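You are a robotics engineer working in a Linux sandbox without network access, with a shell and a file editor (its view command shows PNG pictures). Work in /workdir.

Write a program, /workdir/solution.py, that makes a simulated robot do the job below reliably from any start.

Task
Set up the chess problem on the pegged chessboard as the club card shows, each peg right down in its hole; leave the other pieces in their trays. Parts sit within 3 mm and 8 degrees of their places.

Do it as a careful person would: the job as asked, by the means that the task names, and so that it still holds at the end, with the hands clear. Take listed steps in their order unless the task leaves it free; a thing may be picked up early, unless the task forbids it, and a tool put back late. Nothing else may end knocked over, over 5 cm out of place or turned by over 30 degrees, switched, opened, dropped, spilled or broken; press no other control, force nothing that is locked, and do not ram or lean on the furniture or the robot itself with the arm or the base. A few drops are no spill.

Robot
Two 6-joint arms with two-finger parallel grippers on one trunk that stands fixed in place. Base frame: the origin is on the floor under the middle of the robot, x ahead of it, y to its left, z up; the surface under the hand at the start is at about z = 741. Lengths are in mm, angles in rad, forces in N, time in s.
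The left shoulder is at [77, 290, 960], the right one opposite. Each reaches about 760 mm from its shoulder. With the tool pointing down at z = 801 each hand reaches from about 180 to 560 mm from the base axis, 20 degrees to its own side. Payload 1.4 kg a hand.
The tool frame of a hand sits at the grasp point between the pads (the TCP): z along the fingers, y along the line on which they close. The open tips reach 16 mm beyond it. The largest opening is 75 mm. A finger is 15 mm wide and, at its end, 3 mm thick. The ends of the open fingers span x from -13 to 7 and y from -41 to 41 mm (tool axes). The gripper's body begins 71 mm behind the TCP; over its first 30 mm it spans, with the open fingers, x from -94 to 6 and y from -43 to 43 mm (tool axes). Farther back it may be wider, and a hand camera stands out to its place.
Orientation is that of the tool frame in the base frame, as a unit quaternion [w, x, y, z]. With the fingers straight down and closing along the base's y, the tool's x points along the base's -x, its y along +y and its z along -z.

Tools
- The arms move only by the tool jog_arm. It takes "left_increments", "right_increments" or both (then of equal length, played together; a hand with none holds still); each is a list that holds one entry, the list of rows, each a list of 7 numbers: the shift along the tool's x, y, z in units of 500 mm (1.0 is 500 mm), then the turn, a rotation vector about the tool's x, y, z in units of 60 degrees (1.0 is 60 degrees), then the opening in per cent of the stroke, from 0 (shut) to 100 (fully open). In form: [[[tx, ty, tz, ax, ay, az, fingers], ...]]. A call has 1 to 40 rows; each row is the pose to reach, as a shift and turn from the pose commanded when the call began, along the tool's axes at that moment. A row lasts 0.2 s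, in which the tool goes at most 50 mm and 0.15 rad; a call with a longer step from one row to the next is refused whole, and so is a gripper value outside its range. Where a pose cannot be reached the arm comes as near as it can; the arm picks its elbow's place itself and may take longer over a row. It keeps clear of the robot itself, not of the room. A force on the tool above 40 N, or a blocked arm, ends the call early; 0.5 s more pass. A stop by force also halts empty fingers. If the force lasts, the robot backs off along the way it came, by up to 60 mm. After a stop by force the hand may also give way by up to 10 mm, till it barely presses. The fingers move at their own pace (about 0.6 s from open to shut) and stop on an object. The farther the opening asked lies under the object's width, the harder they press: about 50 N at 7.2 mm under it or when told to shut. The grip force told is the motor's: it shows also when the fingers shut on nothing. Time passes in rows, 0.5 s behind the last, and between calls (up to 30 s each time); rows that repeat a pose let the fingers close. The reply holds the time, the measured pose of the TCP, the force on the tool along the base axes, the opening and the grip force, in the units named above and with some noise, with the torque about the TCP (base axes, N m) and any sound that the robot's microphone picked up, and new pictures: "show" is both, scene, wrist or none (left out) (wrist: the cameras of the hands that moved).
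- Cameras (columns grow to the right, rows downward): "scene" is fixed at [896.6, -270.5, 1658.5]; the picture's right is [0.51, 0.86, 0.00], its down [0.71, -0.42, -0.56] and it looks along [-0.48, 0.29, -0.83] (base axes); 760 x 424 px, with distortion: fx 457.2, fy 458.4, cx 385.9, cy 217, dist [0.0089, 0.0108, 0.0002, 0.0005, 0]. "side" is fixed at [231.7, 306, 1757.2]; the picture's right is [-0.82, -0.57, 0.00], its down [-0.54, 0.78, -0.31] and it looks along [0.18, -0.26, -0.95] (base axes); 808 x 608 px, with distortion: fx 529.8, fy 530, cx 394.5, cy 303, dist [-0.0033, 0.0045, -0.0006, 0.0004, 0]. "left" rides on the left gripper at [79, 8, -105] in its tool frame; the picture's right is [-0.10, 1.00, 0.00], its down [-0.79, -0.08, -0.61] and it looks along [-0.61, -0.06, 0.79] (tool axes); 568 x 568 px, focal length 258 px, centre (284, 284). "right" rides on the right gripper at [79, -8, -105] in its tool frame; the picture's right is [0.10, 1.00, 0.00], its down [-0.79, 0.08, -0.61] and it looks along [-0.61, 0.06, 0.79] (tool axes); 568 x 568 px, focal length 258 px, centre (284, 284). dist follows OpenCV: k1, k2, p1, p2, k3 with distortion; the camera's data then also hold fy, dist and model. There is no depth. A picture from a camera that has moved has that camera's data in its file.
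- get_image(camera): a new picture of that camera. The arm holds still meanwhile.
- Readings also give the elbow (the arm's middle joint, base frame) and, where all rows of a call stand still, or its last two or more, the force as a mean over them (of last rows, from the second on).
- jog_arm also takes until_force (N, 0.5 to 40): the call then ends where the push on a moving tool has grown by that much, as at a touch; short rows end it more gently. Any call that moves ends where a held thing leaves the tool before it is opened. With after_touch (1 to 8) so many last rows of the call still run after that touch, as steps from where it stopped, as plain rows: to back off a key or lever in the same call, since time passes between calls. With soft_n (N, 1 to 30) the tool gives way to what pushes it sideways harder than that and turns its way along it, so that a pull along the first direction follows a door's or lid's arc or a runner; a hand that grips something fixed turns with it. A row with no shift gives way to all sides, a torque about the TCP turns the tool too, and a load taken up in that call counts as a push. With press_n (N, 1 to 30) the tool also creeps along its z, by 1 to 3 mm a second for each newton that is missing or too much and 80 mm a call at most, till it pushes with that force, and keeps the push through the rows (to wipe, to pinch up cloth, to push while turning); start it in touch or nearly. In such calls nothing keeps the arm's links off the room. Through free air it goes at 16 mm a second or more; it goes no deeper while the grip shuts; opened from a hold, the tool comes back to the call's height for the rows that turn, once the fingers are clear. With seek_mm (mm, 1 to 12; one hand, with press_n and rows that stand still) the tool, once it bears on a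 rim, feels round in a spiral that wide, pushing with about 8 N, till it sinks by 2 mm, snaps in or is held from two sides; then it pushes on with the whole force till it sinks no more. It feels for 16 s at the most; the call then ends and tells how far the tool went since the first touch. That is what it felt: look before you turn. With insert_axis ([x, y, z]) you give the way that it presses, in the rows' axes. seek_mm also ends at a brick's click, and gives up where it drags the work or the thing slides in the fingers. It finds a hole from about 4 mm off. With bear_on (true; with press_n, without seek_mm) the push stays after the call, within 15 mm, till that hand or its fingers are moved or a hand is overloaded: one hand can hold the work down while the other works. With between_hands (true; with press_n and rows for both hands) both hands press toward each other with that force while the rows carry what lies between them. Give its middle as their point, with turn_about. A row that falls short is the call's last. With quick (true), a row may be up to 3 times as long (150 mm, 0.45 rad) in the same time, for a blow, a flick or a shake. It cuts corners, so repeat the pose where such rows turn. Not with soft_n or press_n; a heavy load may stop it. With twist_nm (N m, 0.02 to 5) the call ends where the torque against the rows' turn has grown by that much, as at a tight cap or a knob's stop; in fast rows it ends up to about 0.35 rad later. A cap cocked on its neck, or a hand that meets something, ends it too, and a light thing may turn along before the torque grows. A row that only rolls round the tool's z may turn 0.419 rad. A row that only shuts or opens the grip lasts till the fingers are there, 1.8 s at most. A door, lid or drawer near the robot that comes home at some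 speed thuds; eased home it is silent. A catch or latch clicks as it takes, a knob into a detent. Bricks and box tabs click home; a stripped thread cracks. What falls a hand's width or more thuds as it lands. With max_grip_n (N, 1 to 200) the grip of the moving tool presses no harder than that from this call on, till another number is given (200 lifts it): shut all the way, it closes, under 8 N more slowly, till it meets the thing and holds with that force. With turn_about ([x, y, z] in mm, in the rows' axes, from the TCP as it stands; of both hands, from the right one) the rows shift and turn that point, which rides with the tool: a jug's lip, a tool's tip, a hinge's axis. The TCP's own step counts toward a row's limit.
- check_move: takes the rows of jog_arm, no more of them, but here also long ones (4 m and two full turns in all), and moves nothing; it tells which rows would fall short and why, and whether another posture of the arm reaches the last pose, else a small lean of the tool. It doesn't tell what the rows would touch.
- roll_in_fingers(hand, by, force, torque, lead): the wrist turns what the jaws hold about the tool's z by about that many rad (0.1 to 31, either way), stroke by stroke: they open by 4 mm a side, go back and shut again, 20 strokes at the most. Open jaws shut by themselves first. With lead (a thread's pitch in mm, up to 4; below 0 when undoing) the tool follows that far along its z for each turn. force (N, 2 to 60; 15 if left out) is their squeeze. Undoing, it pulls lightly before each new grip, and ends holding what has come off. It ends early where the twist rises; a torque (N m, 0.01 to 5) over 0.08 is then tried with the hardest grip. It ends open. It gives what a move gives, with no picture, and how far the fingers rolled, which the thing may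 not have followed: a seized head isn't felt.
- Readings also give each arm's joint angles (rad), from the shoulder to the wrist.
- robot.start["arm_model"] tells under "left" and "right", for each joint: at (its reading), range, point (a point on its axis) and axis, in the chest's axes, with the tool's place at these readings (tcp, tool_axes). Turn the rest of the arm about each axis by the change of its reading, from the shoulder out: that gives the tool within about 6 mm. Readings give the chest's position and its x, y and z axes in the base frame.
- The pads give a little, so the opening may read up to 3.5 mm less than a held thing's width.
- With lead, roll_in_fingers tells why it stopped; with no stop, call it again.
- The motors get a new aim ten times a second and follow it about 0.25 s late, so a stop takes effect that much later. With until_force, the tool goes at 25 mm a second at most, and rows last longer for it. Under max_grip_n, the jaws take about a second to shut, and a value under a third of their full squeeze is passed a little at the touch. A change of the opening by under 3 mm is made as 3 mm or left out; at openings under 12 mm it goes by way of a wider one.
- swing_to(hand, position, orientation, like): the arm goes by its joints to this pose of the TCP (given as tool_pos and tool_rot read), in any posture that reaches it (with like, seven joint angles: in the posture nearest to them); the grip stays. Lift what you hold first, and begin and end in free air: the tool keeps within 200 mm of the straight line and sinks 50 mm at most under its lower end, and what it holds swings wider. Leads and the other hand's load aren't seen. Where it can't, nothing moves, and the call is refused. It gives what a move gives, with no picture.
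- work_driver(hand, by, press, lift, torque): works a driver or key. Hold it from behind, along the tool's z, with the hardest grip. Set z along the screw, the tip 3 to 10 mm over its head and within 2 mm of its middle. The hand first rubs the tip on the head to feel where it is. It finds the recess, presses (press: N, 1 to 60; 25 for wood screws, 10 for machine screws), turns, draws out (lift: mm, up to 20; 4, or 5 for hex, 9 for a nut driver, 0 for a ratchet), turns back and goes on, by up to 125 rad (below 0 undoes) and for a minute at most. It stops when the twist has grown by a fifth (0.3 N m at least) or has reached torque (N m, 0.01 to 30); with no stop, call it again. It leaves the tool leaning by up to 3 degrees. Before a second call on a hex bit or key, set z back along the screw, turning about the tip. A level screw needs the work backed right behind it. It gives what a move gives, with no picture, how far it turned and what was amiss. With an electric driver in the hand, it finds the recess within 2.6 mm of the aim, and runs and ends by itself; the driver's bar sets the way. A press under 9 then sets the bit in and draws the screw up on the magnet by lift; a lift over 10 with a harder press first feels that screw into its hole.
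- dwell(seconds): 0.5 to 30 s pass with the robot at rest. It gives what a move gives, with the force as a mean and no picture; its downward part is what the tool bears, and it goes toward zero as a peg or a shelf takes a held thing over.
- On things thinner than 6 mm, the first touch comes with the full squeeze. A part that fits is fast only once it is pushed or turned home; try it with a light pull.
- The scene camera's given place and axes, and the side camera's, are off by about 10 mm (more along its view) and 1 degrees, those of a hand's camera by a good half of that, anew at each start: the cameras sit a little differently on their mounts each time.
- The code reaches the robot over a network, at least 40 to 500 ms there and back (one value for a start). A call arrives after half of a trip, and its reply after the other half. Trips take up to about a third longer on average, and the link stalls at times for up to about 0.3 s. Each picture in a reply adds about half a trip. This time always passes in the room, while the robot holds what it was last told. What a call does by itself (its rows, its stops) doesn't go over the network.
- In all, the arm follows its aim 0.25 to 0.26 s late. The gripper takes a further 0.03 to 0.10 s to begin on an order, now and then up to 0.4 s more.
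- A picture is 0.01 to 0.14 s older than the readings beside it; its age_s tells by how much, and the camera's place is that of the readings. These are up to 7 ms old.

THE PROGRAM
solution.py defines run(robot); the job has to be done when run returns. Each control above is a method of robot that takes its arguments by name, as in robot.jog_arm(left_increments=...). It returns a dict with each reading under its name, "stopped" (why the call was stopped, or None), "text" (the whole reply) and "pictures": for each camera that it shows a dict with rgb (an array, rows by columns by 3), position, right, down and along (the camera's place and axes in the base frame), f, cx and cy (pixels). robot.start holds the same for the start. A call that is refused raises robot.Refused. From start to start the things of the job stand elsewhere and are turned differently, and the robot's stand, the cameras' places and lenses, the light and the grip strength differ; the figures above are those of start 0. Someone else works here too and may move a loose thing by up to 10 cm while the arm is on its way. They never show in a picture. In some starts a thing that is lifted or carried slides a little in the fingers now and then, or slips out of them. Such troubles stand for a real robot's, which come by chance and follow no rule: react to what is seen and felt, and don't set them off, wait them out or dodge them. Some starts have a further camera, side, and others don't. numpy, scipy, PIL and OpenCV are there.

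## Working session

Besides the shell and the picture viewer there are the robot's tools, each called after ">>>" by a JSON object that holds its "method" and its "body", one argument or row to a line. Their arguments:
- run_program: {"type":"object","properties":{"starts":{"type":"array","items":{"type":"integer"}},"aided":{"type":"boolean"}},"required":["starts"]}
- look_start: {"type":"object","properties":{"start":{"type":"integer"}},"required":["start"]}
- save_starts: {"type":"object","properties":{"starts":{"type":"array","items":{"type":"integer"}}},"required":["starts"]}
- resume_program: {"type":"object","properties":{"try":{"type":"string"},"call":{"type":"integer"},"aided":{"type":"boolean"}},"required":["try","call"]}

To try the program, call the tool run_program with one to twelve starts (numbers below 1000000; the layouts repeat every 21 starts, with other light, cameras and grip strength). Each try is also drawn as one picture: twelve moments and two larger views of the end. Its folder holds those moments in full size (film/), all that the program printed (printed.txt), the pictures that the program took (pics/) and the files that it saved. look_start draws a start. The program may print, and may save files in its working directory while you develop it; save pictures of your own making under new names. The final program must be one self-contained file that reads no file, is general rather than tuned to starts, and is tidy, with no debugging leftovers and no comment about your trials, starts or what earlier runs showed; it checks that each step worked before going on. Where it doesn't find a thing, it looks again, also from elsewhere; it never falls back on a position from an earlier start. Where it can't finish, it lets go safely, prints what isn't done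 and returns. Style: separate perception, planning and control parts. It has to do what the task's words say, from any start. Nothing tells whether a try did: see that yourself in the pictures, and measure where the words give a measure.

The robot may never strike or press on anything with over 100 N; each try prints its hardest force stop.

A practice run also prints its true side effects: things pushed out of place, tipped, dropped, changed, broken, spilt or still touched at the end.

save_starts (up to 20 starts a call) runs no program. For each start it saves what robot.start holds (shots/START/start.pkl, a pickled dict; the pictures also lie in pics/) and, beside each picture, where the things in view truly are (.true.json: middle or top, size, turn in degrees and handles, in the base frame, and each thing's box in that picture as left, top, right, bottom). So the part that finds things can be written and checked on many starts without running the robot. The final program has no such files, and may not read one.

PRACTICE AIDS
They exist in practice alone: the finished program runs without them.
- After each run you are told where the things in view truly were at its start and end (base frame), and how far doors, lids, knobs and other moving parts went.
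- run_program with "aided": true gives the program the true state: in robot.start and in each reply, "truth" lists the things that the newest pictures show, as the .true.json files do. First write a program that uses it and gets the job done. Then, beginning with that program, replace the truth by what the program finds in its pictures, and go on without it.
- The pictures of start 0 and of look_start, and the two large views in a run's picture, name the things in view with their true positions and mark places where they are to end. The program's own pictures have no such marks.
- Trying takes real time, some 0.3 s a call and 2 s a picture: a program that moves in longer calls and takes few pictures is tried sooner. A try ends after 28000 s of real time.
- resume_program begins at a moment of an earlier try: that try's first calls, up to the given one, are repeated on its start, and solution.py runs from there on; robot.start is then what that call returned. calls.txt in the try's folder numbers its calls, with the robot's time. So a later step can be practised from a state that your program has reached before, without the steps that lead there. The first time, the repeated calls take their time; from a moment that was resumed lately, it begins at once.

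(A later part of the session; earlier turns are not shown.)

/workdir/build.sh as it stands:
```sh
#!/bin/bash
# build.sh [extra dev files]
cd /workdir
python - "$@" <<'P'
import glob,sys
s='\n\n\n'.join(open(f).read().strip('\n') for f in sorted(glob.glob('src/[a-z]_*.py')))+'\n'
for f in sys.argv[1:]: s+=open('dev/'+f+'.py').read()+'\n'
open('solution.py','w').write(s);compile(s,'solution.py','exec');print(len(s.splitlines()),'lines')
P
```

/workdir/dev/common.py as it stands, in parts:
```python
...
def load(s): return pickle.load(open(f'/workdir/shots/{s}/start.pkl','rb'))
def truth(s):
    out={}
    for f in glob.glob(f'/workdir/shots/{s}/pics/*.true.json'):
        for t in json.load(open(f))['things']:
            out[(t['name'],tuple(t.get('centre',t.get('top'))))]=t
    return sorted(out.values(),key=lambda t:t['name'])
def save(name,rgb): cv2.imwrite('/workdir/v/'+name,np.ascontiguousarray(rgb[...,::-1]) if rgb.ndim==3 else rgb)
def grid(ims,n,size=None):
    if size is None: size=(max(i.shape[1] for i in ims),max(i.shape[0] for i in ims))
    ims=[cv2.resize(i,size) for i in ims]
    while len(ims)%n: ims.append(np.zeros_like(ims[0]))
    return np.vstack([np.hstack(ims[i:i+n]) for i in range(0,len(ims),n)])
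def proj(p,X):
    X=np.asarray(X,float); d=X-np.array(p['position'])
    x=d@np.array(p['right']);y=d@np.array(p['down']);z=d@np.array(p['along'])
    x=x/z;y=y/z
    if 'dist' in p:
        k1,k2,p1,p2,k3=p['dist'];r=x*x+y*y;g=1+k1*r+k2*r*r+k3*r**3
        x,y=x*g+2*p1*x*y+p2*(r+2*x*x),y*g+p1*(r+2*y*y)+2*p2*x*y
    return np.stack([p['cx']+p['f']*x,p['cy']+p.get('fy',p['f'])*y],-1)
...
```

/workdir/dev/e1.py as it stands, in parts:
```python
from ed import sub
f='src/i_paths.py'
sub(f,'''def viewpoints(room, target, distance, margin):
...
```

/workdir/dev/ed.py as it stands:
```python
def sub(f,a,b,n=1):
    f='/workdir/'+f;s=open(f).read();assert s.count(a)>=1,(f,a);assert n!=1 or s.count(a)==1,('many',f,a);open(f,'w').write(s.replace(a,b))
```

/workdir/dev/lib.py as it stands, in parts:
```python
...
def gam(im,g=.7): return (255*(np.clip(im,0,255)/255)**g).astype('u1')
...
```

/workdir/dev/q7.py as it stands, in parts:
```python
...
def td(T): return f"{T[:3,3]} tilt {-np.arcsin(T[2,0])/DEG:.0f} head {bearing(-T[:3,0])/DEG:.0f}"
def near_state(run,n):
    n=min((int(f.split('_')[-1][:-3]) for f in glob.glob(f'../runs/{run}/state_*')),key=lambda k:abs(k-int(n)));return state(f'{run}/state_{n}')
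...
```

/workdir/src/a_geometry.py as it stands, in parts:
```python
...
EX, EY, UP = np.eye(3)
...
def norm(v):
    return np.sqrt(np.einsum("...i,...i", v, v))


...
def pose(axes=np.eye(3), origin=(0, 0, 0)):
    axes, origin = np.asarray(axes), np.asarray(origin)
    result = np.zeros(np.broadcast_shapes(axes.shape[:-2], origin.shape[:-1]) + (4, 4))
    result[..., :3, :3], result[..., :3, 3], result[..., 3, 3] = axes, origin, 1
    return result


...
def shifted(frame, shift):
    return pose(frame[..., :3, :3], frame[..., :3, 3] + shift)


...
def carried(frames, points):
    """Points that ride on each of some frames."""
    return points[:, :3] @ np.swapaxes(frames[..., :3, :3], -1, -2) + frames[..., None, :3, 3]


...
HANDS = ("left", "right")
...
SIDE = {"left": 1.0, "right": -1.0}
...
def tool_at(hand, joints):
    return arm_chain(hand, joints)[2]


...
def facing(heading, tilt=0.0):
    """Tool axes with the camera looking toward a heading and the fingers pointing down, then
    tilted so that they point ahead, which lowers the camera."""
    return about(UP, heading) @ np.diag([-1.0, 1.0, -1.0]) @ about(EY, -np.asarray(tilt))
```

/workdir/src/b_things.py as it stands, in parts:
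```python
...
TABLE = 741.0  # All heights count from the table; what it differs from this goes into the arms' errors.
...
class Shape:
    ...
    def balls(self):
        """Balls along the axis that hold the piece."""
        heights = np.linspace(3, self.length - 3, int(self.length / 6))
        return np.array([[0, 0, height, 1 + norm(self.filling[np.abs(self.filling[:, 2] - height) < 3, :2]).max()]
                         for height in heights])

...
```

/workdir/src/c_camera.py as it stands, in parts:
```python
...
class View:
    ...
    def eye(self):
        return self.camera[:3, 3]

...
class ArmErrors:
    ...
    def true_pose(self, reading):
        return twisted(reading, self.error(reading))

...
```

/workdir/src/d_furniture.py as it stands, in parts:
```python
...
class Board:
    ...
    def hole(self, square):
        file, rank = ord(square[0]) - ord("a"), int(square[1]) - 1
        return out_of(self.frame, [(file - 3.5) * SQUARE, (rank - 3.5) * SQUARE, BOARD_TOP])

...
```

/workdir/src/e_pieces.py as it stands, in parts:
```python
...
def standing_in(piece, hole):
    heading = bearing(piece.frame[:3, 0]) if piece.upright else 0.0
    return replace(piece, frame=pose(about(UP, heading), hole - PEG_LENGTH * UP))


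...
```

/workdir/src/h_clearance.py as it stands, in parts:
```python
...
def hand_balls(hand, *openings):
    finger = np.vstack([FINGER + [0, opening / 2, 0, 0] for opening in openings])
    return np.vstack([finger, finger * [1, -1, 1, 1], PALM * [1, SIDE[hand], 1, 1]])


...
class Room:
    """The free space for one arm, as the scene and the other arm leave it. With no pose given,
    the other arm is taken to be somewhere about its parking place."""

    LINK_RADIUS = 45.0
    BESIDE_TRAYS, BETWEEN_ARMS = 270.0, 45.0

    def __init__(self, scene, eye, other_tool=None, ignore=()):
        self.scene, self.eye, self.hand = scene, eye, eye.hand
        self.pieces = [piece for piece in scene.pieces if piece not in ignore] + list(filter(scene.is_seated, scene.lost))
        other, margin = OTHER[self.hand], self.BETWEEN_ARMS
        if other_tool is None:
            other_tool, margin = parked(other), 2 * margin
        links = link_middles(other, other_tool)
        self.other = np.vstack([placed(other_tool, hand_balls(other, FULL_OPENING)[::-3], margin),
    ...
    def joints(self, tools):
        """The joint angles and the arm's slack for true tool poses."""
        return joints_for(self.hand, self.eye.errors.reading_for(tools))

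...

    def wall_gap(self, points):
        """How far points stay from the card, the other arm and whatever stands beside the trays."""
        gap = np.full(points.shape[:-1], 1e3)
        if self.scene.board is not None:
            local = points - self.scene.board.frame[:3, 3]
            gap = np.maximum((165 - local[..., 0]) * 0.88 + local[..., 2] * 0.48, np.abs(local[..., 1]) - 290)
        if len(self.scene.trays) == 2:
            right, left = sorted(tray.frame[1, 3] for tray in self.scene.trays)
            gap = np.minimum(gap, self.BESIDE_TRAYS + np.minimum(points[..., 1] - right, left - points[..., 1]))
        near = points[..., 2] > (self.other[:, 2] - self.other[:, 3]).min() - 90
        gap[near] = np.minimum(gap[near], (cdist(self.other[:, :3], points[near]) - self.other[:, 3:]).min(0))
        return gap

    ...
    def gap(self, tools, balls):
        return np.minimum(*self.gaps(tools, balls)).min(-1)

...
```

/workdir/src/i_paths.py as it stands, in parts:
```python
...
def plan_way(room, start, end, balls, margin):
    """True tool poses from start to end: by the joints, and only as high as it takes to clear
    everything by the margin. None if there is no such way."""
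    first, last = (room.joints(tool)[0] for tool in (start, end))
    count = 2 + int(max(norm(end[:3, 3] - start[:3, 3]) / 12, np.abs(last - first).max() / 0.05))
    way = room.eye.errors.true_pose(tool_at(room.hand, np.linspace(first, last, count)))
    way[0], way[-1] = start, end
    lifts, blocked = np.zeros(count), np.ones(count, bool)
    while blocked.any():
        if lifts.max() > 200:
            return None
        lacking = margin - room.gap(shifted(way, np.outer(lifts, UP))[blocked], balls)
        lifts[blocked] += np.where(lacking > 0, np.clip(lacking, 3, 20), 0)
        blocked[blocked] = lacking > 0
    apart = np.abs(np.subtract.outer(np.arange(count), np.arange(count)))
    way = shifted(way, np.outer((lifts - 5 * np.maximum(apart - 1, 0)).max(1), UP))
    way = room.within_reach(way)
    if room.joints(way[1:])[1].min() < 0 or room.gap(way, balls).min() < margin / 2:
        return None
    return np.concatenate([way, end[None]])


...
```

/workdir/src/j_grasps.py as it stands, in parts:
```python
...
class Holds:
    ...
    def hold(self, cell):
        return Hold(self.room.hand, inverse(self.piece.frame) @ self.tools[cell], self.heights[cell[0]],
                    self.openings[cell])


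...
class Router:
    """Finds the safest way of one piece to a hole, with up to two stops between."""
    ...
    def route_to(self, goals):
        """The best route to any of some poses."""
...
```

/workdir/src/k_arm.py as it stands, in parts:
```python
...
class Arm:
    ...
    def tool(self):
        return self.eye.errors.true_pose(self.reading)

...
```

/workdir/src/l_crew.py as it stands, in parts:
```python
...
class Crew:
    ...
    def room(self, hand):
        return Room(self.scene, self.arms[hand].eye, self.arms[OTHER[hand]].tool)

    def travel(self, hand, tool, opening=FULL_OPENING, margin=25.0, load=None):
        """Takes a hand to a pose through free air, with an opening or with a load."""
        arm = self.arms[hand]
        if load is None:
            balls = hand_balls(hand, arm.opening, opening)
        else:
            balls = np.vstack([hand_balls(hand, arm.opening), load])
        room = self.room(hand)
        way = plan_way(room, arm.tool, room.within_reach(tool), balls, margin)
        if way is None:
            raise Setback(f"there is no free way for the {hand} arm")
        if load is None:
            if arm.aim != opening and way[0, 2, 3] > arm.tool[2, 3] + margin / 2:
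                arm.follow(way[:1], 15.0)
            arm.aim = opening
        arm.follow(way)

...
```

```bash
cd /workdir/dev && cat lib.py q7.py; ls ../runs/020_start8/*.pk; cat ../src/a_geometry.py | sed -n 1,200p
```

```text
import glob,pickle,time,sys,os
for _f in sorted(glob.glob('/workdir/src/[a-z]_*.py')): exec(compile(open(_f).read(),_f,'exec'))
from common import load,truth,save,grid
np.set_printoptions(precision=2,suppress=True,linewidth=200)
def rd(l,h):
    T=tool_at(h,np.delete(np.array(l[h+'_joint angles'],float),2));T[:3,3]=l[h+'_tool_pos'];return T
def mkview(l,h,mount=None,err=None):
    p=l['pictures'][h];T=rd(l,h)
    if mount is None: mount=inverse(T)@pose(rotation(turn_of(np.array([p['right'],p['down'],p['along']]).T)),p['position'])
    return View(p,h,T,l[h+'_grip_width'],T if err is None else err.true_pose(T),mount)
def records(run):
    out=[]
    with open(f'/workdir/runs/{run}/log.pk','rb') as f:
        while True:
            try: out.append(pickle.load(f))
            except (EOFError,pickle.UnpicklingError): return out
def views_of(R):
    V=[]
    for r in R:
        if r['kind']=='view':
            v=View(dict(rgb=r['rgb'],f=r['f'],cx=r['rgb'].shape[1]/2,cy=r['rgb'].shape[0]/2),r['hand'],r['reading'],r['opening'],r['tool'],r['mount'])
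            if r.get('mask') is not None:v.unmasked=np.unpackbits(r['mask']).reshape(v.rgb.shape[:2])
            v.tag=r['tag'];v.n=r['n'];v.located=r['located'];v.truth=r['truth'];V.append(v)
    return V
def scene_of(R):
    r=[r for r in R if r['kind']=='scene'][0];S=Scene();S.board=Board(r['board']);S.trays=sorted([Tray(f) for f in r['trays']],key=lambda t:t.frame[1,3]);return S
def true_frame(t): return pose(about(UP, t['yaw'] * DEG), [*t['centre'][:2], t['foot_top_z'][0]])
def furniture_truth(R):
    T={}
    for r in R:
        for t in (r.get('reply') or {}).get('truth') or []:
            if 'chessboard' in t['name'] or 'chessmen' in t['name']:T.setdefault(t['name'],t)
    return T
def to_world(scene,T,centre):
    names = [n for n in ('pegged chessboard', 'white chessmen tray', 'black chessmen tray') if n in T]
    n = min(names, key=lambda n: norm(np.subtract(T[n]['centre'], centre)))
    F = scene.board.frame if 'board' in n else scene.trays['white' in n].frame
    return out_of(F @ inverse(true_frame(T[n])), centre)
def gam(im,g=.7): return (255*(np.clip(im,0,255)/255)**g).astype('u1')
def crop(v,c,pieces=(),half=45,size=200,ev=None):
    u=v.project(c);h=half*v.focal/max(into(v.camera,c)[2],30);z=size/2/h;M=np.array([[z,0,size/2-z*u[0]],[0,z,size/2-z*u[1]]])
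    src=gam(v.rgb) if ev is None else np.dstack([(127+127*v.evidence[ev]).astype('u1')]*3)
    im=cv2.warpAffine(src,M,(size,size),flags=cv2.INTER_CUBIC)
    for p in pieces:
        for a in v.project(p.outline(v)[0])*z+M[:,2]:cv2.circle(im,tuple(a.round().astype(int).tolist()),0,(0,255,0) if ev is None else (255,0,0),-1)
    return im
class _NoRobot:
    class Refused(Exception):pass
def state(path):
    st=pickle.load(open('/workdir/runs/'+path+'.pk','rb'));c=Crew.__new__(Crew);S=c.scene=Scene()
    S.board=Board(st['board']);S.trays=[Tray(f) for f in st['trays']];S.pieces=[Piece(a,SHAPES[k],f) for a,k,f in st['pieces']];c.arms={};S.problem=st['extra']['problem'];S.failed_poses=st['extra'].get('failed',[])
    for h,d in st['arms'].items():
        a=c.arms[h]=Arm.__new__(Arm);a.robot=_NoRobot();a.hand=h
        a.command,a.aim,a.reading,a.opening=d['command'],d['aim'],d['reading'],d['opening']
        e=a.eye=Eye.__new__(Eye);e.hand=h;e.mount=d['mount'];e.given_mount=d['given'];e.errors=ArmErrors(h);vars(e.errors).update(d['err'])
    return c,st
"q7.py run call colour kind square: simulate shoves + route"
from lib import *
from g1 import desc
def td(T): return f"{T[:3,3]} tilt {-np.arcsin(T[2,0])/DEG:.0f} head {bearing(-T[:3,0])/DEG:.0f}"
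def near_state(run,n):
    n=min((int(f.split('_')[-1][:-3]) for f in glob.glob(f'../runs/{run}/state_*')),key=lambda k:abs(k-int(n)));return state(f'{run}/state_{n}')
if __name__=='__main__':
  for arg in sys.argv[1:]:
    run,n,sq=arg.split(':');c,st=near_state(run,n);S=c.scene;p=[p for p in S.pieces if p.name==S.problem[sq] and not S.is_seated(p)][0]
    for i in range(4):
        t=time.time();r=Router(S,[a.eye for a in c.arms.values()],p);print(arg,p,p.middle.round(),f'head {bearing(p.axis)/DEG:.0f} taking {r.taking_risk:.1f}',end=' ')
        s=plan_shove(r.rooms.values(),p) if r.taking_risk>1.6 else Shove()
        if s.risk+.6<r.taking_risk:
            print(f'shove {s.risk:.1f}',s.hold.hand,s.hold.height,s.stroke.round(),td(p.frame@s.hold.tool),f'{time.time()-t:.0f}s');p.frame=shoved(p,s.hold.height,s.stroke-5*unit(s.stroke)).frame
        else:
            ro=r.route_to([standing_in(p,S.board.hole(sq))]);print(f'route {ro.risk:.1f}',desc(p,ro),f'{time.time()-t:.0f}s');break
../runs/020_start8/log.pk
../runs/020_start8/state_152.pk
../runs/020_start8/state_157.pk
../runs/020_start8/state_161.pk
../runs/020_start8/state_165.pk
../runs/020_start8/state_169.pk
../runs/020_start8/state_192.pk
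../runs/020_start8/state_197.pk
../runs/020_start8/state_253.pk
../runs/020_start8/state_307.pk
../runs/020_start8/state_358.pk
../runs/020_start8/state_377.pk
../runs/020_start8/state_397.pk
../runs/020_start8/state_401.pk
../runs/020_start8/state_426.pk
../runs/020_start8/state_481.pk
../runs/020_start8/state_505.pk
../runs/020_start8/state_559.pk
../runs/020_start8/state_56.pk
../runs/020_start8/state_609.pk
../runs/020_start8/state_631.pk
../runs/020_start8/state_84.pk
"""Sets up the chess problem of the club card on the pegged chessboard."""

import itertools
from dataclasses import dataclass, field, replace
from functools import cached_property, partial

import cv2
import numpy as np
from scipy import ndimage
from scipy.linalg import cho_factor, cho_solve
from scipy.spatial import ConvexHull
from scipy.spatial.distance import cdist
from scipy.spatial.transform import Rotation

# ======================================================================================
# Geometry. Poses are 4 x 4 matrices in the base frame; lengths in mm, angles in rad.
# ======================================================================================

DEG = np.pi / 180
EX, EY, UP = np.eye(3)
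DICE = np.vstack([np.eye(3), -np.eye(3)])


def unit(v):
    v = np.asarray(v, float)
    return v / np.maximum(np.linalg.norm(v, axis=-1, keepdims=True), 1e-9)


def norm(v):
    return np.sqrt(np.einsum("...i,...i", v, v))


def level(v):
    """The horizontal part of a vector."""
    return np.asarray(v, float) * [1, 1, 0]


def angle_between(a, b):
    return np.arccos(np.clip(np.sum(unit(a) * unit(b), axis=-1), -1, 1))


def rotation(vector):
    """The rotation matrices of rotation vectors."""
    vector = np.array(vector, float)
    if vector.ndim == 1:
        return cv2.Rodrigues(vector)[0]
    return Rotation.from_rotvec(vector.reshape(-1, 3)).as_matrix().reshape(vector.shape + (3,))


def about(axis, angle):
    return rotation(np.asarray(angle, float)[..., None] * axis)


def turn_of(matrix):
    """The rotation vector of a rotation matrix or pose."""
    return Rotation.from_matrix(np.array(matrix[..., :3, :3])).as_rotvec()


def aligning(a, b):
    """The least rotation that turns the direction a into the direction b."""
    return rotation(unit(np.cross(a, b)) * angle_between(a, b))


def pose(axes=np.eye(3), origin=(0, 0, 0)):
    axes, origin = np.asarray(axes), np.asarray(origin)
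    result = np.zeros(np.broadcast_shapes(axes.shape[:-2], origin.shape[:-1]) + (4, 4))
    result[..., :3, :3], result[..., :3, 3], result[..., 3, 3] = axes, origin, 1
    return result


def inverse(frame):
    axes = np.swapaxes(frame[..., :3, :3], -1, -2)
    return pose(axes, -(axes @ frame[..., :3, 3:])[..., 0])


def shifted(frame, shift):
    return pose(frame[..., :3, :3], frame[..., :3, 3] + shift)


def out_of(frame, points):
    """Points given in a frame, as seen from the frame's parent."""
    return np.asarray(points, float) @ frame[:3, :3].T + frame[:3, 3]


def into(frame, points):
    """Points given in a frame's parent, as seen from the frame."""
    return (np.asarray(points, float) - frame[:3, 3]) @ frame[:3, :3]


def carried(frames, points):
    """Points that ride on each of some frames."""
    return points[:, :3] @ np.swapaxes(frames[..., :3, :3], -1, -2) + frames[..., None, :3, 3]


def twisted(frame, twist):
    """A frame shifted by twist[:3] and turned about its own origin by twist[3:]."""
    return pose(rotation(twist[..., 3:]) @ frame[..., :3, :3], frame[..., :3, 3] + twist[..., :3])


def twist_between(a, b):
    return np.r_[b[:3, 3] - a[:3, 3], turn_of(b[:3, :3] @ a[:3, :3].T)]


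def bearing(v):
    return np.arctan2(v[..., 1], v[..., 0])


def lattice(xs, ys, zs=(0.0,)):
    """All points with the given coordinates, as a list."""
    return np.stack(np.meshgrid(xs, ys, zs, indexing="ij"), -1).reshape(-1, 3).astype(float)


BALL_CORNERS = unit(lattice(*[[-1, 0, 1]] * 3))

# ======================================================================================
# The robot's build. The right arm is the mirror image of the left one.
# ======================================================================================

HANDS = ("left", "right")
OTHER = {"left": "right", "right": "left"}
SIDE = {"left": 1.0, "right": -1.0}
JOINT_RANGE = np.array([[-2.583, 3.019], [-1.536, 2.059], [0.035, 2.65],  # Folded more, the arm meets itself.
                        [-1.536, 1.536], [0.035, 3.107], [-2.059, 2.059]])
JOINT_OFFSETS = np.array([[60, 300, 960], [20, 0, 0], [0, 0, 264],
                          [-60, 0, 245], [0, 0, 74], [0, 0, 0]], float)
JOINT_AXES = np.array([-UP, EY, EY, EY, -EX, EY])
WRIST_TO_TCP = np.array([44.0, 0.0, 166.3])
TOOL_AXES_AT_ZERO = np.array([EX, UP, -EY]).T
UPPER_ARM, FOREARM, WRIST_LINK = norm(JOINT_OFFSETS[2:5])
STRAIGHT_ELBOW = np.arctan2(60, 245)
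FULL_OPENING, FINGERTIP = 75.0, 16.0


def mirrored(hand, frame):
    flip = np.diag([1, SIDE[hand], 1, 1])
    return flip @ frame @ flip


def shoulder(hand):
    return JOINT_OFFSETS[0] * [1, SIDE[hand], 1]


def arm_chain(hand, joints):
    """For joint angles: the joints' places, their axes and the tool's pose."""
    axes, place, places, directions = np.eye(3), np.zeros(joints.shape[:-1] + (3,)), [], []
    for k in range(6):
        place = place + axes @ JOINT_OFFSETS[k]
        axes = axes @ about(JOINT_AXES[k], joints[..., k])
        places.append(place)
        directions.append(axes @ JOINT_AXES[k])
    axes = axes @ TOOL_AXES_AT_ZERO
    flip = np.array([1, SIDE[hand], 1])
    return (np.stack(places, -2) * flip, np.stack(directions, -2) * flip * SIDE[hand],
            mirrored(hand, pose(axes, place + axes @ WRIST_TO_TCP)))


def tool_at(hand, joints):
    return arm_chain(hand, joints)[2]


def joints_for(hand, tool):
    """The joint angles for tool poses, and the arm's slack there: about how many mm the
    tool stays inside the limits of joints and reach (negative if it is beyond them)."""
    tool = mirrored(hand, tool)
    wrist = tool[..., :3, 3] - tool[..., :3, :3] @ WRIST_TO_TCP - JOINT_OFFSETS[0]
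    swing = -bearing(wrist)
    axes = about(UP, swing) @ tool[..., :3, :3] @ TOOL_AXES_AT_ZERO.T
    pitch = np.arctan2(-axes[..., 0, 1], -axes[..., 2, 1]) % (2 * np.pi)
    bend = np.arccos(np.clip(axes[..., 1, 1], -1, 1))
    roll = np.arctan2(-axes[..., 1, 0], axes[..., 1, 2])
    out = norm(wrist[..., :2]) - JOINT_OFFSETS[1, 0] - WRIST_LINK * np.sin(pitch)
    rise = wrist[..., 2] - WRIST_LINK * np.cos(pitch)
    span = np.hypot(out, rise)
    fold = np.arccos(np.clip((span**2 - UPPER_ARM**2 - FOREARM**2) / (2 * UPPER_ARM * FOREARM), -1, 1))
    lift = np.arctan2(out, rise) - np.arctan2(FOREARM * np.sin(fold), UPPER_ARM + FOREARM * np.cos(fold))
    elbow = fold + STRAIGHT_ELBOW
    joints = np.stack([swing, lift, elbow, pitch - lift - elbow, bend, roll], -1)
    room = np.minimum(joints - JOINT_RANGE[:, 0], JOINT_RANGE[:, 1] - joints).min(-1)
    return joints, np.minimum(200 * room, UPPER_ARM + FOREARM - span)


def facing(heading, tilt=0.0):
    """Tool axes with the camera looking toward a heading and the fingers pointing down, then
    tilted so that they point ahead, which lowers the camera."""
    return about(UP, heading) @ np.diag([-1.0, 1.0, -1.0]) @ about(EY, -np.asarray(tilt))
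```

```bash
cd /workdir/dev && export OMP_NUM_THREADS=1 OPENBLAS_NUM_THREADS=1 && cat > q20.py <<'E'
from q7 import *
c,st=near_state('020_start8',161);S=c.scene;S.failed_poses=[]
p=[p for p in S.pieces if p.name==('black','rook')][0]
print([t.frame[:3,3] for t in S.trays])
r=Router(S,[a.eye for a in c.arms.values()],p);ro=r.route_to([standing_in(p,S.board.hole('e8'))]);T=p.frame@ro.hold.tool;print(td(T))
a=c.arms['right'];room=c.room('right');end=shifted(T,50*UP)
print(room.joints(a.tool),room.joints(end),room.joints(T))
first,last=room.joints(a.tool)[0],room.joints(end)[0]
way=room.eye.errors.true_pose(tool_at('right',np.linspace(first,last,12)));balls=hand_balls('right',75,34)
for T in way:print(td(T),room.joints(T),room.gap(T[None],balls),room.gap(shifted(T,150*UP)[None],balls))
E
python q20.py
```

```text
[array([587.38, 393.88, 741.  ]), array([ 575.95, -246.46,  741.  ])]
[ 477.09 -398.6   759.22] tilt 4 head -106
(array([-0.33,  0.49,  1.62,  0.83,  1.48, -0.54]), np.float64(117.95906943065268)) (array([-0.34,  0.71,  1.52,  0.87,  1.64,  1.51]), np.float64(102.2223103643982)) (array([-0.34,  0.8 ,  1.58,  0.72,  1.64,  1.51]), np.float64(109.50616007460012))
[ 436.54 -419.45  867.36] tilt 11 head 14 (array([-0.33,  0.49,  1.62,  0.83,  1.48, -0.54]), np.float64(117.95905143201662)) [31.14] [31.14]
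[ 434.51 -414.17  862.45] tilt 10 head 3 (array([-0.33,  0.51,  1.61,  0.83,  1.5 , -0.36]), np.float64(116.48770629370989)) [34.11] [34.11]
[ 433.93 -408.81  857.64] tilt 8 head -8 (array([-0.33,  0.53,  1.6 ,  0.83,  1.51, -0.17]), np.float64(115.0244253602163)) [29.06] [29.06]
[ 434.81 -403.68  852.85] tilt 7 head -19 (array([-0.33,  0.55,  1.59,  0.84,  1.53,  0.02]), np.float64(113.56923818358274)) [22.85] [22.85]
[ 437.1  -399.06  848.02] tilt 6 head -30 (array([-0.33,  0.57,  1.58,  0.84,  1.54,  0.2 ]), np.float64(112.12217305698198)) [18.65] [18.65]
[ 440.7  -395.22  843.08] tilt 4 head -41 (array([-0.33,  0.59,  1.57,  0.84,  1.56,  0.39]), np.float64(110.6832563124861)) [16.56] [16.56]
[ 445.43 -392.38  837.97] tilt 3 head -52 (array([-0.34,  0.61,  1.57,  0.85,  1.57,  0.58]), np.float64(109.2525131563271)) [16.56] [16.56]
[ 451.08 -390.75  832.67] tilt 3 head -63 (array([-0.34,  0.63,  1.56,  0.85,  1.59,  0.76]), np.float64(107.82996922633515)) [18.61] [18.61]
[ 457.36 -390.48  827.14] tilt 3 head -73 (array([-0.34,  0.65,  1.55,  0.85,  1.6 ,  0.95]), np.float64(106.41565162486626)) [22.54] [22.54]
[ 464.   -391.68  821.38] tilt 3 head -84 (array([-0.34,  0.67,  1.54,  0.86,  1.62,  1.14]), np.float64(105.00958894946382)) [26.96] [28.15]
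[ 470.68 -394.38  815.4 ] tilt 3 head -95 (array([-0.34,  0.69,  1.53,  0.86,  1.63,  1.32]), np.float64(103.61181068667355)) [23.51] [27.01]
[ 477.09 -398.6   809.22] tilt 4 head -106 (array([-0.34,  0.71,  1.52,  0.87,  1.64,  1.51]), np.float64(102.22234656597453)) [17.35] [17.35]
```

```bash
cd /workdir/dev && cat common.py | head -40; python - <<'E'
from lib import *
for s in range(21):
    T=truth(s)
    T=T if isinstance(T,list) else list(T.values())
    tr=[t for t in T if 'chessmen' in t['name']]
    o=[t for t in T if 'pegged' not in t['name'] and 'chessmen' not in t['name']]
    print(s,[np.round(t['centre'][:2]).astype(int).tolist() for t in tr],[(t['name'],np.round(t['centre'][:2]).astype(int).tolist(),np.round(t['size']).astype(int).tolist()) for t in o if 'card' not in t['name']])
E
```

```text
import json,pickle,glob,numpy as np,cv2
def load(s): return pickle.load(open(f'/workdir/shots/{s}/start.pkl','rb'))
def truth(s):
    out={}
    for f in glob.glob(f'/workdir/shots/{s}/pics/*.true.json'):
        for t in json.load(open(f))['things']:
            out[(t['name'],tuple(t.get('centre',t.get('top'))))]=t
    return sorted(out.values(),key=lambda t:t['name'])
def save(name,rgb): cv2.imwrite('/workdir/v/'+name,np.ascontiguousarray(rgb[...,::-1]) if rgb.ndim==3 else rgb)
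def grid(ims,n,size=None):
    if size is None: size=(max(i.shape[1] for i in ims),max(i.shape[0] for i in ims))
    ims=[cv2.resize(i,size) for i in ims]
    while len(ims)%n: ims.append(np.zeros_like(ims[0]))
    return np.vstack([np.hstack(ims[i:i+n]) for i in range(0,len(ims),n)])
def proj(p,X):
    X=np.asarray(X,float); d=X-np.array(p['position'])
    x=d@np.array(p['right']);y=d@np.array(p['down']);z=d@np.array(p['along'])
    x=x/z;y=y/z
    if 'dist' in p:
        k1,k2,p1,p2,k3=p['dist'];r=x*x+y*y;g=1+k1*r+k2*r*r+k3*r**3
        x,y=x*g+2*p1*x*y+p2*(r+2*x*x),y*g+p1*(r+2*y*y)+2*p2*x*y
    return np.stack([p['cx']+p['f']*x,p['cy']+p.get('fy',p['f'])*y],-1)
def ortho(p,x0,x1,y0,y1,z,res):
    xs=np.arange(x1,x0,-res);ys=np.arange(y1,y0,-res)
    X=np.stack(list(np.meshgrid(xs,ys,indexing='ij'))+[np.full((len(xs),len(ys)),z)],-1)
    uv=proj(p,X).astype(np.float32)
    return cv2.remap(p['rgb'],uv[...,0],uv[...,1],cv2.INTER_CUBIC)
0 [[530, -276], [595, 361]] []
1 [[554, -295], [525, 345]] []Traceback (most recent call last):
  File "<stdin>", line 7, in <module>
KeyError: 'size'
```

```bash
cd /workdir/dev && python - <<'E'
from lib import *
for s in range(21):
    T=truth(s)
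    tr=[t for t in T if 'chessmen' in t['name']]
    o=[t for t in T if 'pegged' not in t['name'] and 'chessmen' not in t['name']]
    print(s,[np.round(t['centre'][:2]).astype(int).tolist() for t in tr],[{k:v for k,v in t.items() if k in('name','centre','top','size_mm','width_depth','foot_top_z','length_width','extent')} for t in o if 'card' not in t['name']])
print(T[0])
E
```

```text
0 [[530, -276], [595, 361]] []
1 [[554, -295], [525, 345]] []
2 [[561, -120], [502, 517]] [{'name': 'sandwich press plate', 'centre': [624.0, -639.0, 1003.0]}]
3 [[591, -244]] [{'name': 'empty can', 'centre': [60.0, -659.0, 962.0], 'foot_top_z': [905.0, 1020.0]}, {'name': 'empty can', 'centre': [-24.0, -668.0, 962.0], 'foot_top_z': [905.0, 1020.0]}, {'name': 'sandwich press switch', 'centre': [538.0, -660.0, 933.0]}]
4 [[566, -181], [510, 456]] []
5 [[594, 468]] [{'name': 'empty can', 'centre': [-8.0, -514.0, 950.0], 'foot_top_z': [892.0, 1007.0]}, {'name': 'empty can', 'centre': [-93.0, -511.0, 950.0], 'foot_top_z': [892.0, 1007.0]}]
6 [[530, -231], [575, 407]] []
7 [[602, -299]] []
8 [[574, -259], [586, 381]] [{'name': 'black player clock key', 'centre': [135.0, 809.0, 793.0]}]
9 [[532, 464]] [{'name': 'empty can', 'centre': [30.0, -587.0, 963.0], 'foot_top_z': [906.0, 1021.0]}, {'name': 'empty can', 'centre': [-55.0, -592.0, 963.0], 'foot_top_z': [906.0, 1021.0]}, {'name': 'sandwich press switch', 'centre': [507.0, -604.0, 934.0]}]
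10 [[606, -243]] [{'name': 'cookery book', 'centre': [241.0, -704.0, 598.0], 'foot_top_z': [479.0, 716.0]}, {'name': 'empty can', 'centre': [72.0, -654.0, 948.0], 'foot_top_z': [891.0, 1006.0]}, {'name': 'sandwich press switch', 'centre': [549.0, -659.0, 919.0]}]
11 [[530, 469]] [{'name': 'empty can', 'centre': [22.0, -564.0, 960.0], 'foot_top_z': [902.0, 1017.0]}, {'name': 'empty can', 'centre': [-63.0, -569.0, 960.0], 'foot_top_z': [902.0, 1017.0]}, {'name': 'sandwich press switch', 'centre': [499.0, -584.0, 930.0]}]
12 [[536, 481]] [{'name': 'cookery book', 'centre': [259.0, -625.0, 616.0], 'foot_top_z': [497.0, 735.0]}, {'name': 'empty can', 'centre': [4.0, -590.0, 967.0], 'foot_top_z': [909.0, 1024.0]}, {'name': 'sandwich press switch', 'centre': [566.0, -572.0, 937.0]}]
13 [[551, -390]] [{'name': 'black player clock key', 'centre': [171.0, 701.0, 780.0]}, {'name': 'clock reset key', 'centre': [116.0, 705.0, 777.0]}]
14 [[573, -275], [519, 363]] [{'name': 'sandwich press switch', 'centre': [512.0, -691.0, 925.0]}]
15 [[563, -241], [517, 397]] [{'name': 'empty can', 'centre': [21.0, -641.0, 949.0], 'foot_top_z': [891.0, 1006.0]}, {'name': 'sandwich press switch', 'centre': [498.0, -656.0, 919.0]}]
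16 [[571, -254]] [{'name': 'empty can', 'centre': [20.0, -641.0, 961.0], 'foot_top_z': [903.0, 1018.0]}, {'name': 'empty can', 'centre': [-65.0, -646.0, 961.0], 'foot_top_z': [903.0, 1018.0]}, {'name': 'sandwich press switch', 'centre': [496.0, -667.0, 931.0]}]
17 [[516, 494]] [{'name': 'empty can', 'centre': [15.0, -543.0, 956.0], 'foot_top_z': [899.0, 1014.0]}, {'name': 'empty can', 'centre': [-70.0, -548.0, 956.0], 'foot_top_z': [899.0, 1014.0]}, {'name': 'sandwich press switch', 'centre': [492.0, -559.0, 927.0]}]
18 [[565, -260], [601, 379]] [{'name': 'chess clock', 'centre': [111.0, 827.0, 752.0], 'foot_top_z': [725.0, 780.0]}]
19 [[563, -191]] [{'name': 'empty can', 'centre': [-21.0, -529.0, 963.0], 'foot_top_z': [905.0, 1020.0]}, {'name': 'sandwich press plate', 'centre': [557.0, -714.0, 998.0]}, {'name': 'sandwich press switch', 'centre': [452.0, -596.0, 933.0]}]
20 [[566, -317], [560, 323]] []
{'name': 'black chessmen tray', 'centre': [566.0, -317.0, 755.0], 'size': [260.0, 310.0, 17.0], 'yaw': -89.0, 'tilt': 0, 'foot_top_z': [747.0, 764.0], 'box': [0, 362, 32, 398]}
```

```bash
cd /workdir/dev && python - <<'E'
from lib import *
from common import proj
ims=[]
for s in (0,8,14,15,2,20,6,4):
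    l=load(s);T=truth(s)
    if 'side' not in l['pictures']:continue
    p=l['pictures']['side'];im=gam(p['rgb']).copy()
    tr=[t for t in T if 'chessmen' in t['name']]
    for t in tr:
        sg=1 if 'white' in t['name'] else -1
        for d,col in((270,(255,0,0)),):
          for dz in (0,165):
            u=proj(p,[[x,t['centre'][1]+sg*d,t['foot_top_z'][0]+dz] for x in np.linspace(100,800,30)])
            cv2.polylines(im,[u.round().astype(np.int32)],False,col if dz else (0,255,0),1)
    ims.append(im)
print(len(ims));save('w.png',grid(ims[:4],2,(640,480)))
E
```

```text
8
```

View /workdir/v/w.png

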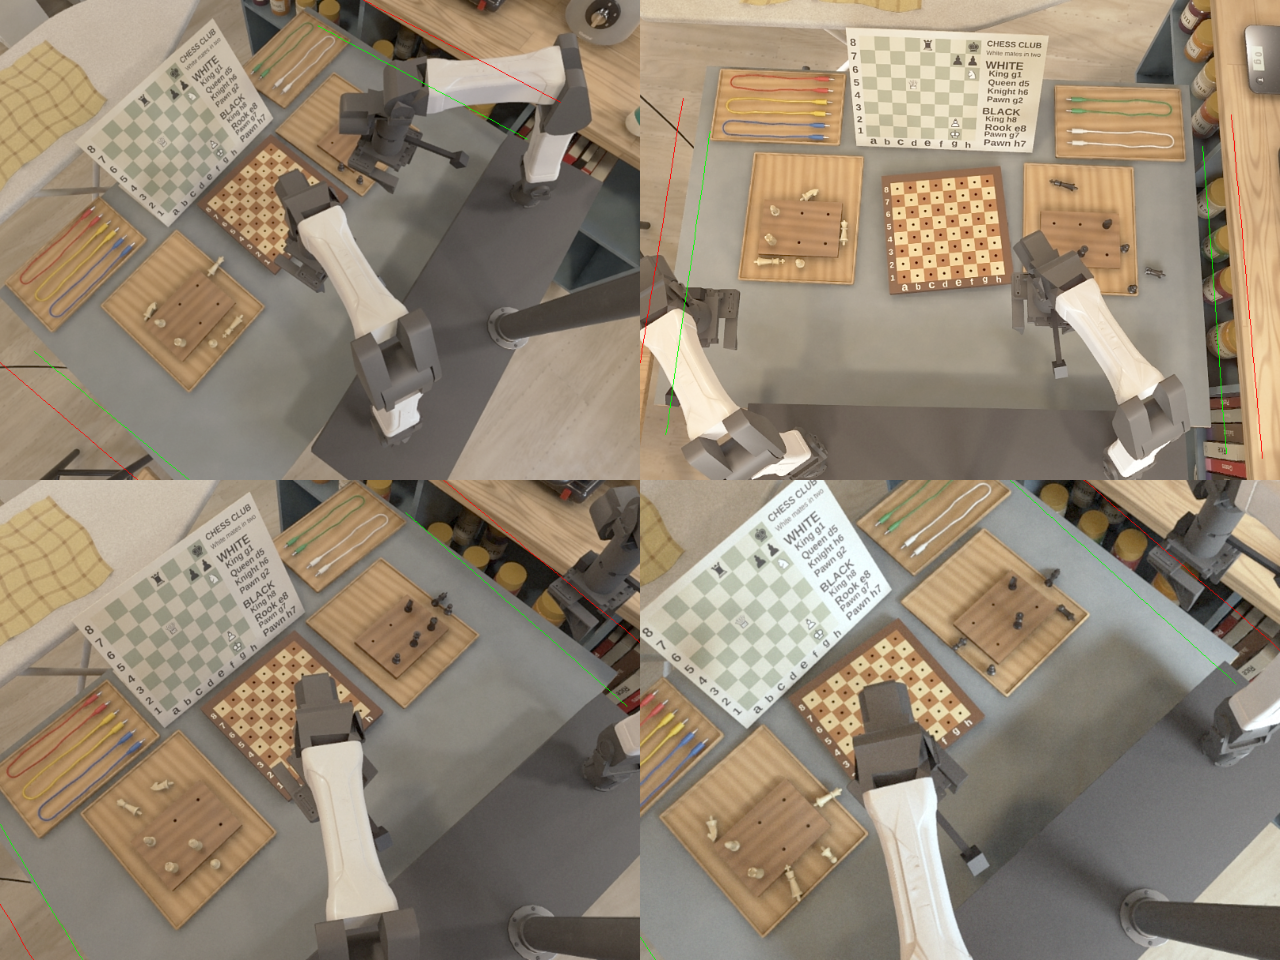

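```bash
cd /workdir/dev && grep -n "parked" ../src/*.py *.py | cut -c1-170; cat ../src/g_scene.py
```

```text
../src/h_clearance.py:40:def parked(hand):
../src/h_clearance.py:56:            other_tool, margin = parked(other), 2 * margin
../src/l_crew.py:38:                if norm(arm.tool[:3, 3] - parked(hand)[:3, 3]) > 40:
../src/l_crew.py:39:                    self.travel(hand, parked(hand))
fake.py:8:    print(joints_for(h,np.array(overviews(h)+[parked(h)]))[1])
fake.py:9:    print(len(plan_way(Room(S,h,arms[OTHER[h]].tool),arms[h].eye.errors,arms[h].tool,parked(h),hand_balls(h,75),20)))
fake.py:12:    T=arms[h].tool;room=Room(S,h,parked(OTHER[h]));t=time.time()
x2.py:3:    for h in HANDS:arms[h].follow(straight(arms[h].tool,shifted(parked(h),[30,SIDE[h]*100,0]),20))
# ======================================================================================
# Perception: all that is known of the table.
# ======================================================================================

class Eye:
    """A hand's camera: turns its pictures into views and learns where the hand truly is."""

    def __init__(self, hand, picture, reading):
        self.hand, self.errors = hand, ArmErrors(hand)
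        self.mount = self.given_mount = inverse(reading) @ self._given_pose(picture)

    @staticmethod
    def _given_pose(picture):
        axes = np.array([picture[name] for name in ("right", "down", "along")]).T
        return pose(rotation(turn_of(axes)), picture["position"])

    def view(self, picture, opening):
        reading = self._given_pose(picture) @ inverse(self.given_mount)
        return View(picture, self.hand, reading, opening, self.errors.true_pose(reading), self.mount)

    def locate(self, view, landmarks):
        """Corrects the view's pose by landmarks and learns from it; tells if that worked."""
        found = register(view, landmarks, self.errors.doubt(view.reading))
        view.located = found is not None
        if view.located:
            self.errors.learn(view.reading, *found)
        return view.located

    def locate_afresh(self, view, board):
        """The same by a search for the board, however far off the view's pose is."""
        seen = Board.search(view)
        if seen is not None:
            view.tool = board.frame @ inverse(seen) @ view.tool
        return seen is not None and self.locate(view, [board])


class Scene:
    def __init__(self):
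        self.problem = {}  # For each square of the card, its piece's colour and kind.
        self.forget()

    def forget(self):
        self.board, self.trays, self.pieces = None, [], []
        self.lost = []  # Pieces that are no longer where they were last seen.
        self.failed_poses = []  # Tool poses at which something went wrong.

    def marks(self):
        """Points of board and trays by which a camera finds its place."""
        corners = lattice(*[np.arange(-3, 4) * SQUARE] * 2, [BOARD_TOP])
        rim = rectangle(0, TRAY_HALF, RIM_TOP)
        on_tray = np.vstack([RACK_HOLES, RACK_HOLES, line_points(rim, np.roll(rim, 1, 0), 60.0)[0]])
        return np.vstack([out_of(self.board.frame, corners)] + [out_of(tray.frame, on_tray) for tray in self.trays])

    def landmarks_near(self, point):
        """The two nearest of board and trays."""
        landmarks = self.trays + [self.board] * (self.board is not None)
        return sorted(landmarks, key=lambda landmark: norm(level(landmark.frame[:3, 3] - point)))[:2]

    def solids(self):
        """The frames of board and trays, each with the boxes that it is made of."""
        boards = [(self.board.frame, [BOARD_BOX])] if self.board else []
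        return boards + [(tray.frame, TRAY_BOXES) for tray in self.trays]

    def ground_gap(self, points):
        """How far points lie from the table, the board and the trays; below zero inside them."""
        gap = points[..., 2] - TABLE
        for frame, boxes in self.solids():
            local = into(frame, points)
            near = (np.abs(local[..., 0]) < 190) & (np.abs(local[..., 1]) < 205) & (local[..., 2] < 100)
            (x, y, z), least = local[near].T.copy(), gap[near]
            for low, high in boxes if len(least) else ():
                beyond = np.array([np.maximum(low[0] - x, x - high[0]), np.maximum(low[1] - y, y - high[1]), z - high[2]])
                least = np.minimum(least, np.sqrt(np.sum(np.maximum(beyond, 0)**2, 0)) + np.minimum(beyond.max(0), 0))
            gap[near] = least
        return gap

    def hides(self, eye, points):
        """Which points lie behind or in the board or a tray."""
        hidden = np.zeros(len(points), bool)
        for frame, boxes in self.solids():
            local = into(frame, points)
            if len(points) and np.abs(local[0]).max() < 230:
                low, high = np.swapaxes(boxes, 0, 1)[:, :, None]
                hidden |= behind_box(into(frame, eye), local, low + 0.4, high - 0.4).any(0)
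        return hidden

    def is_seated(self, piece):
        return any(piece.sits_in(self.board.hole(square)) for square in SQUARES)

    def lose(self, piece):
        if piece in self.pieces:
            self.pieces.remove(piece)
        self.lost.append(piece)

    def sighted(self, views, piece, height=PEG_LENGTH):
        """A resting piece as the views show it, and the share of its outline that lies on edges."""
        return Tracker(self, views, piece).follow(piece, piece.at(height), np.eye(3), Tracker.AT_REST)

    def lose_vanished(self, views, spot):
        """Gives up the loose pieces round a spot whose places the views show empty; tells if any."""
        vanished = []
        for piece in self.pieces:
            if norm(piece.middle - spot) < 190 and not self.is_seated(piece):
                votes = []
                for view in views:
                    core = piece.at(np.linspace(14, piece.shape.length - 8, 10))
                    core = core[view.shows(core) & ~self.hides(view.eye, core - 2 * UP)]
                    votes.extend(sample(evidence_in(view, self)[piece.colour], view.project(core)))
                if len(votes) > 6 and np.mean(votes) < -0.45 and self.sighted(views, piece)[1] < 0.42:
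                    vanished.append(piece)
        for piece in vanished:
            self.lose(piece)
        return bool(vanished)

    def refit(self, views, piece):
        """Measures a piece and its kind anew, or gives it up if it isn't there."""
        study = Study(self, views, piece.colour, [other for other in self.pieces if other is not piece])
        seen = study.identify(piece, 1.12)
        if seen is None:
            self.lose(piece)
        else:
            vars(piece).update(vars(seen))

    def check_seat(self, views, piece, hole):
        """Tells if a piece sits right down in a hole; if not, it is given up."""
        home = standing_in(piece, hole)
        seen, agreement = Tracker(self, views, home).follow(home, hole, np.eye(3), Tracker.IN_HOLE)
        if agreement < Tracker.GOOD_FIT or not seen.sits_in(hole):
            self.lose(piece)
            return False
        piece.frame = standing_in(seen, hole).frame
        return True

    def search(self, views, spots, afresh=False):
        """Searches some spots of the table for the lost pieces or, afresh, for any."""
        for colour in COLOURS:
            shapes = [shape for shape in SHAPES.values()
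                      if afresh or any(piece.name == (colour, shape.kind) for piece in self.lost)]
            for piece in Study(self, views, colour, self.pieces).search(spots, shapes) if shapes else ():
                former = [lost for lost in self.lost if lost.name == piece.name]
                if former:
                    self.lost.remove(min(former, key=lambda lost: norm(lost.middle - piece.middle)))
                if former or afresh:
                    self.pieces.append(piece)
```

```bash
cd /workdir/dev && export OMP_NUM_THREADS=1 OPENBLAS_NUM_THREADS=1 && cat ed.py && python - <<'E'
from ed import sub
sub('src/h_clearance.py','''def parked(hand):
    return pose(facing(0.0), [290, 350 * SIDE[hand], TABLE + 200])
''','''def free_width(scene, hand):
    """How far the free space reaches to a hand's side: furniture may stand beside the table."""
    if len(scene.trays) < 2:
        return 1e3
    return max(SIDE[hand] * tray.frame[1, 3] for tray in scene.trays) + 265


def parked(scene, hand):
    return pose(facing(0.0), [290, min(350, free_width(scene, hand) - 95) * SIDE[hand], TABLE + 200])
''')
sub('src/h_clearance.py','''    LINK_RADIUS = 45.0
    BESIDE_TRAYS, BETWEEN_ARMS = 270.0, 45.0
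''','''    LINK_RADIUS, BETWEEN_ARMS = 45.0, 45.0
''')
sub('src/h_clearance.py','parked(other), 2','parked(scene, other), 2')
sub('src/h_clearance.py','''    def wall_gap(self, points):
        """How far points stay from the card, the other arm and whatever stands beside the trays."""
        gap = np.full(points.shape[:-1], 1e3)
        if self.scene.board is not None:
            local = points - self.scene.board.frame[:3, 3]
            gap = np.maximum((165 - local[..., 0]) * 0.88 + local[..., 2] * 0.48, np.abs(local[..., 1]) - 290)
        if len(self.scene.trays) == 2:
            right, left = sorted(tray.frame[1, 3] for tray in self.scene.trays)
            gap = np.minimum(gap, self.BESIDE_TRAYS + np.minimum(points[..., 1] - right, left - points[..., 1]))
''','''    def within_width(self, tools, balls, margin):
        """The tool poses, drawn inward where a body on the tool would near the free space's sides."""
        for side in HANDS:
            beyond = (SIDE[side] * carried(tools, balls)[..., 1] + balls[:, 3]).max(-1) - free_width(self.scene, side)
            tools = shifted(tools, np.outer(np.clip(beyond + margin, 0, 60), -SIDE[side] * EY))
        return tools

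    def wall_gap(self, points):
        """How far points stay from the card, the other arm and whatever stands beside the table."""
        gap = np.minimum(*(free_width(self.scene, side) - SIDE[side] * points[..., 1] for side in HANDS))
        if self.scene.board is not None:
            local = points - self.scene.board.frame[:3, 3]
            to_card = np.maximum((165 - local[..., 0]) * 0.88 + local[..., 2] * 0.48, np.abs(local[..., 1]) - 290)
            gap = np.minimum(gap, to_card)
''')
sub('src/i_paths.py','''    way[0], way[-1] = start, end
''','''    way[0], way[-1] = start, end
    way = room.within_width(way, balls, margin + 1)
''')
sub('src/l_crew.py','''        arm = self.arms[hand]
        for tries_left in (3, 2, 1, 0):
            try:
                if norm(arm.tool[:3, 3] - parked(hand)[:3, 3]) > 40:
                    self.travel(hand, parked(hand))
''','''        arm, place = self.arms[hand], parked(self.scene, hand)
        for tries_left in (3, 2, 1, 0):
            try:
                if norm(arm.tool[:3, 3] - place[:3, 3]) > 40:
                    self.travel(hand, place)
''')
E
cat >> q20.py <<'E'
print(len(plan_way(room,a.tool,end,balls,20)))
E
python q20.py | sed -n '2p;$p'; cd .. && ./build.sh hook trace
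```

```text
def sub(f,a,b,n=1):
    f='/workdir/'+f;s=open(f).read();assert s.count(a)>=1,(f,a);assert n!=1 or s.count(a)==1,('many',f,a);open(f,'w').write(s.replace(a,b))
[ 477.2  -398.23  759.15] tilt 8 head -106
44
2836 lines
```

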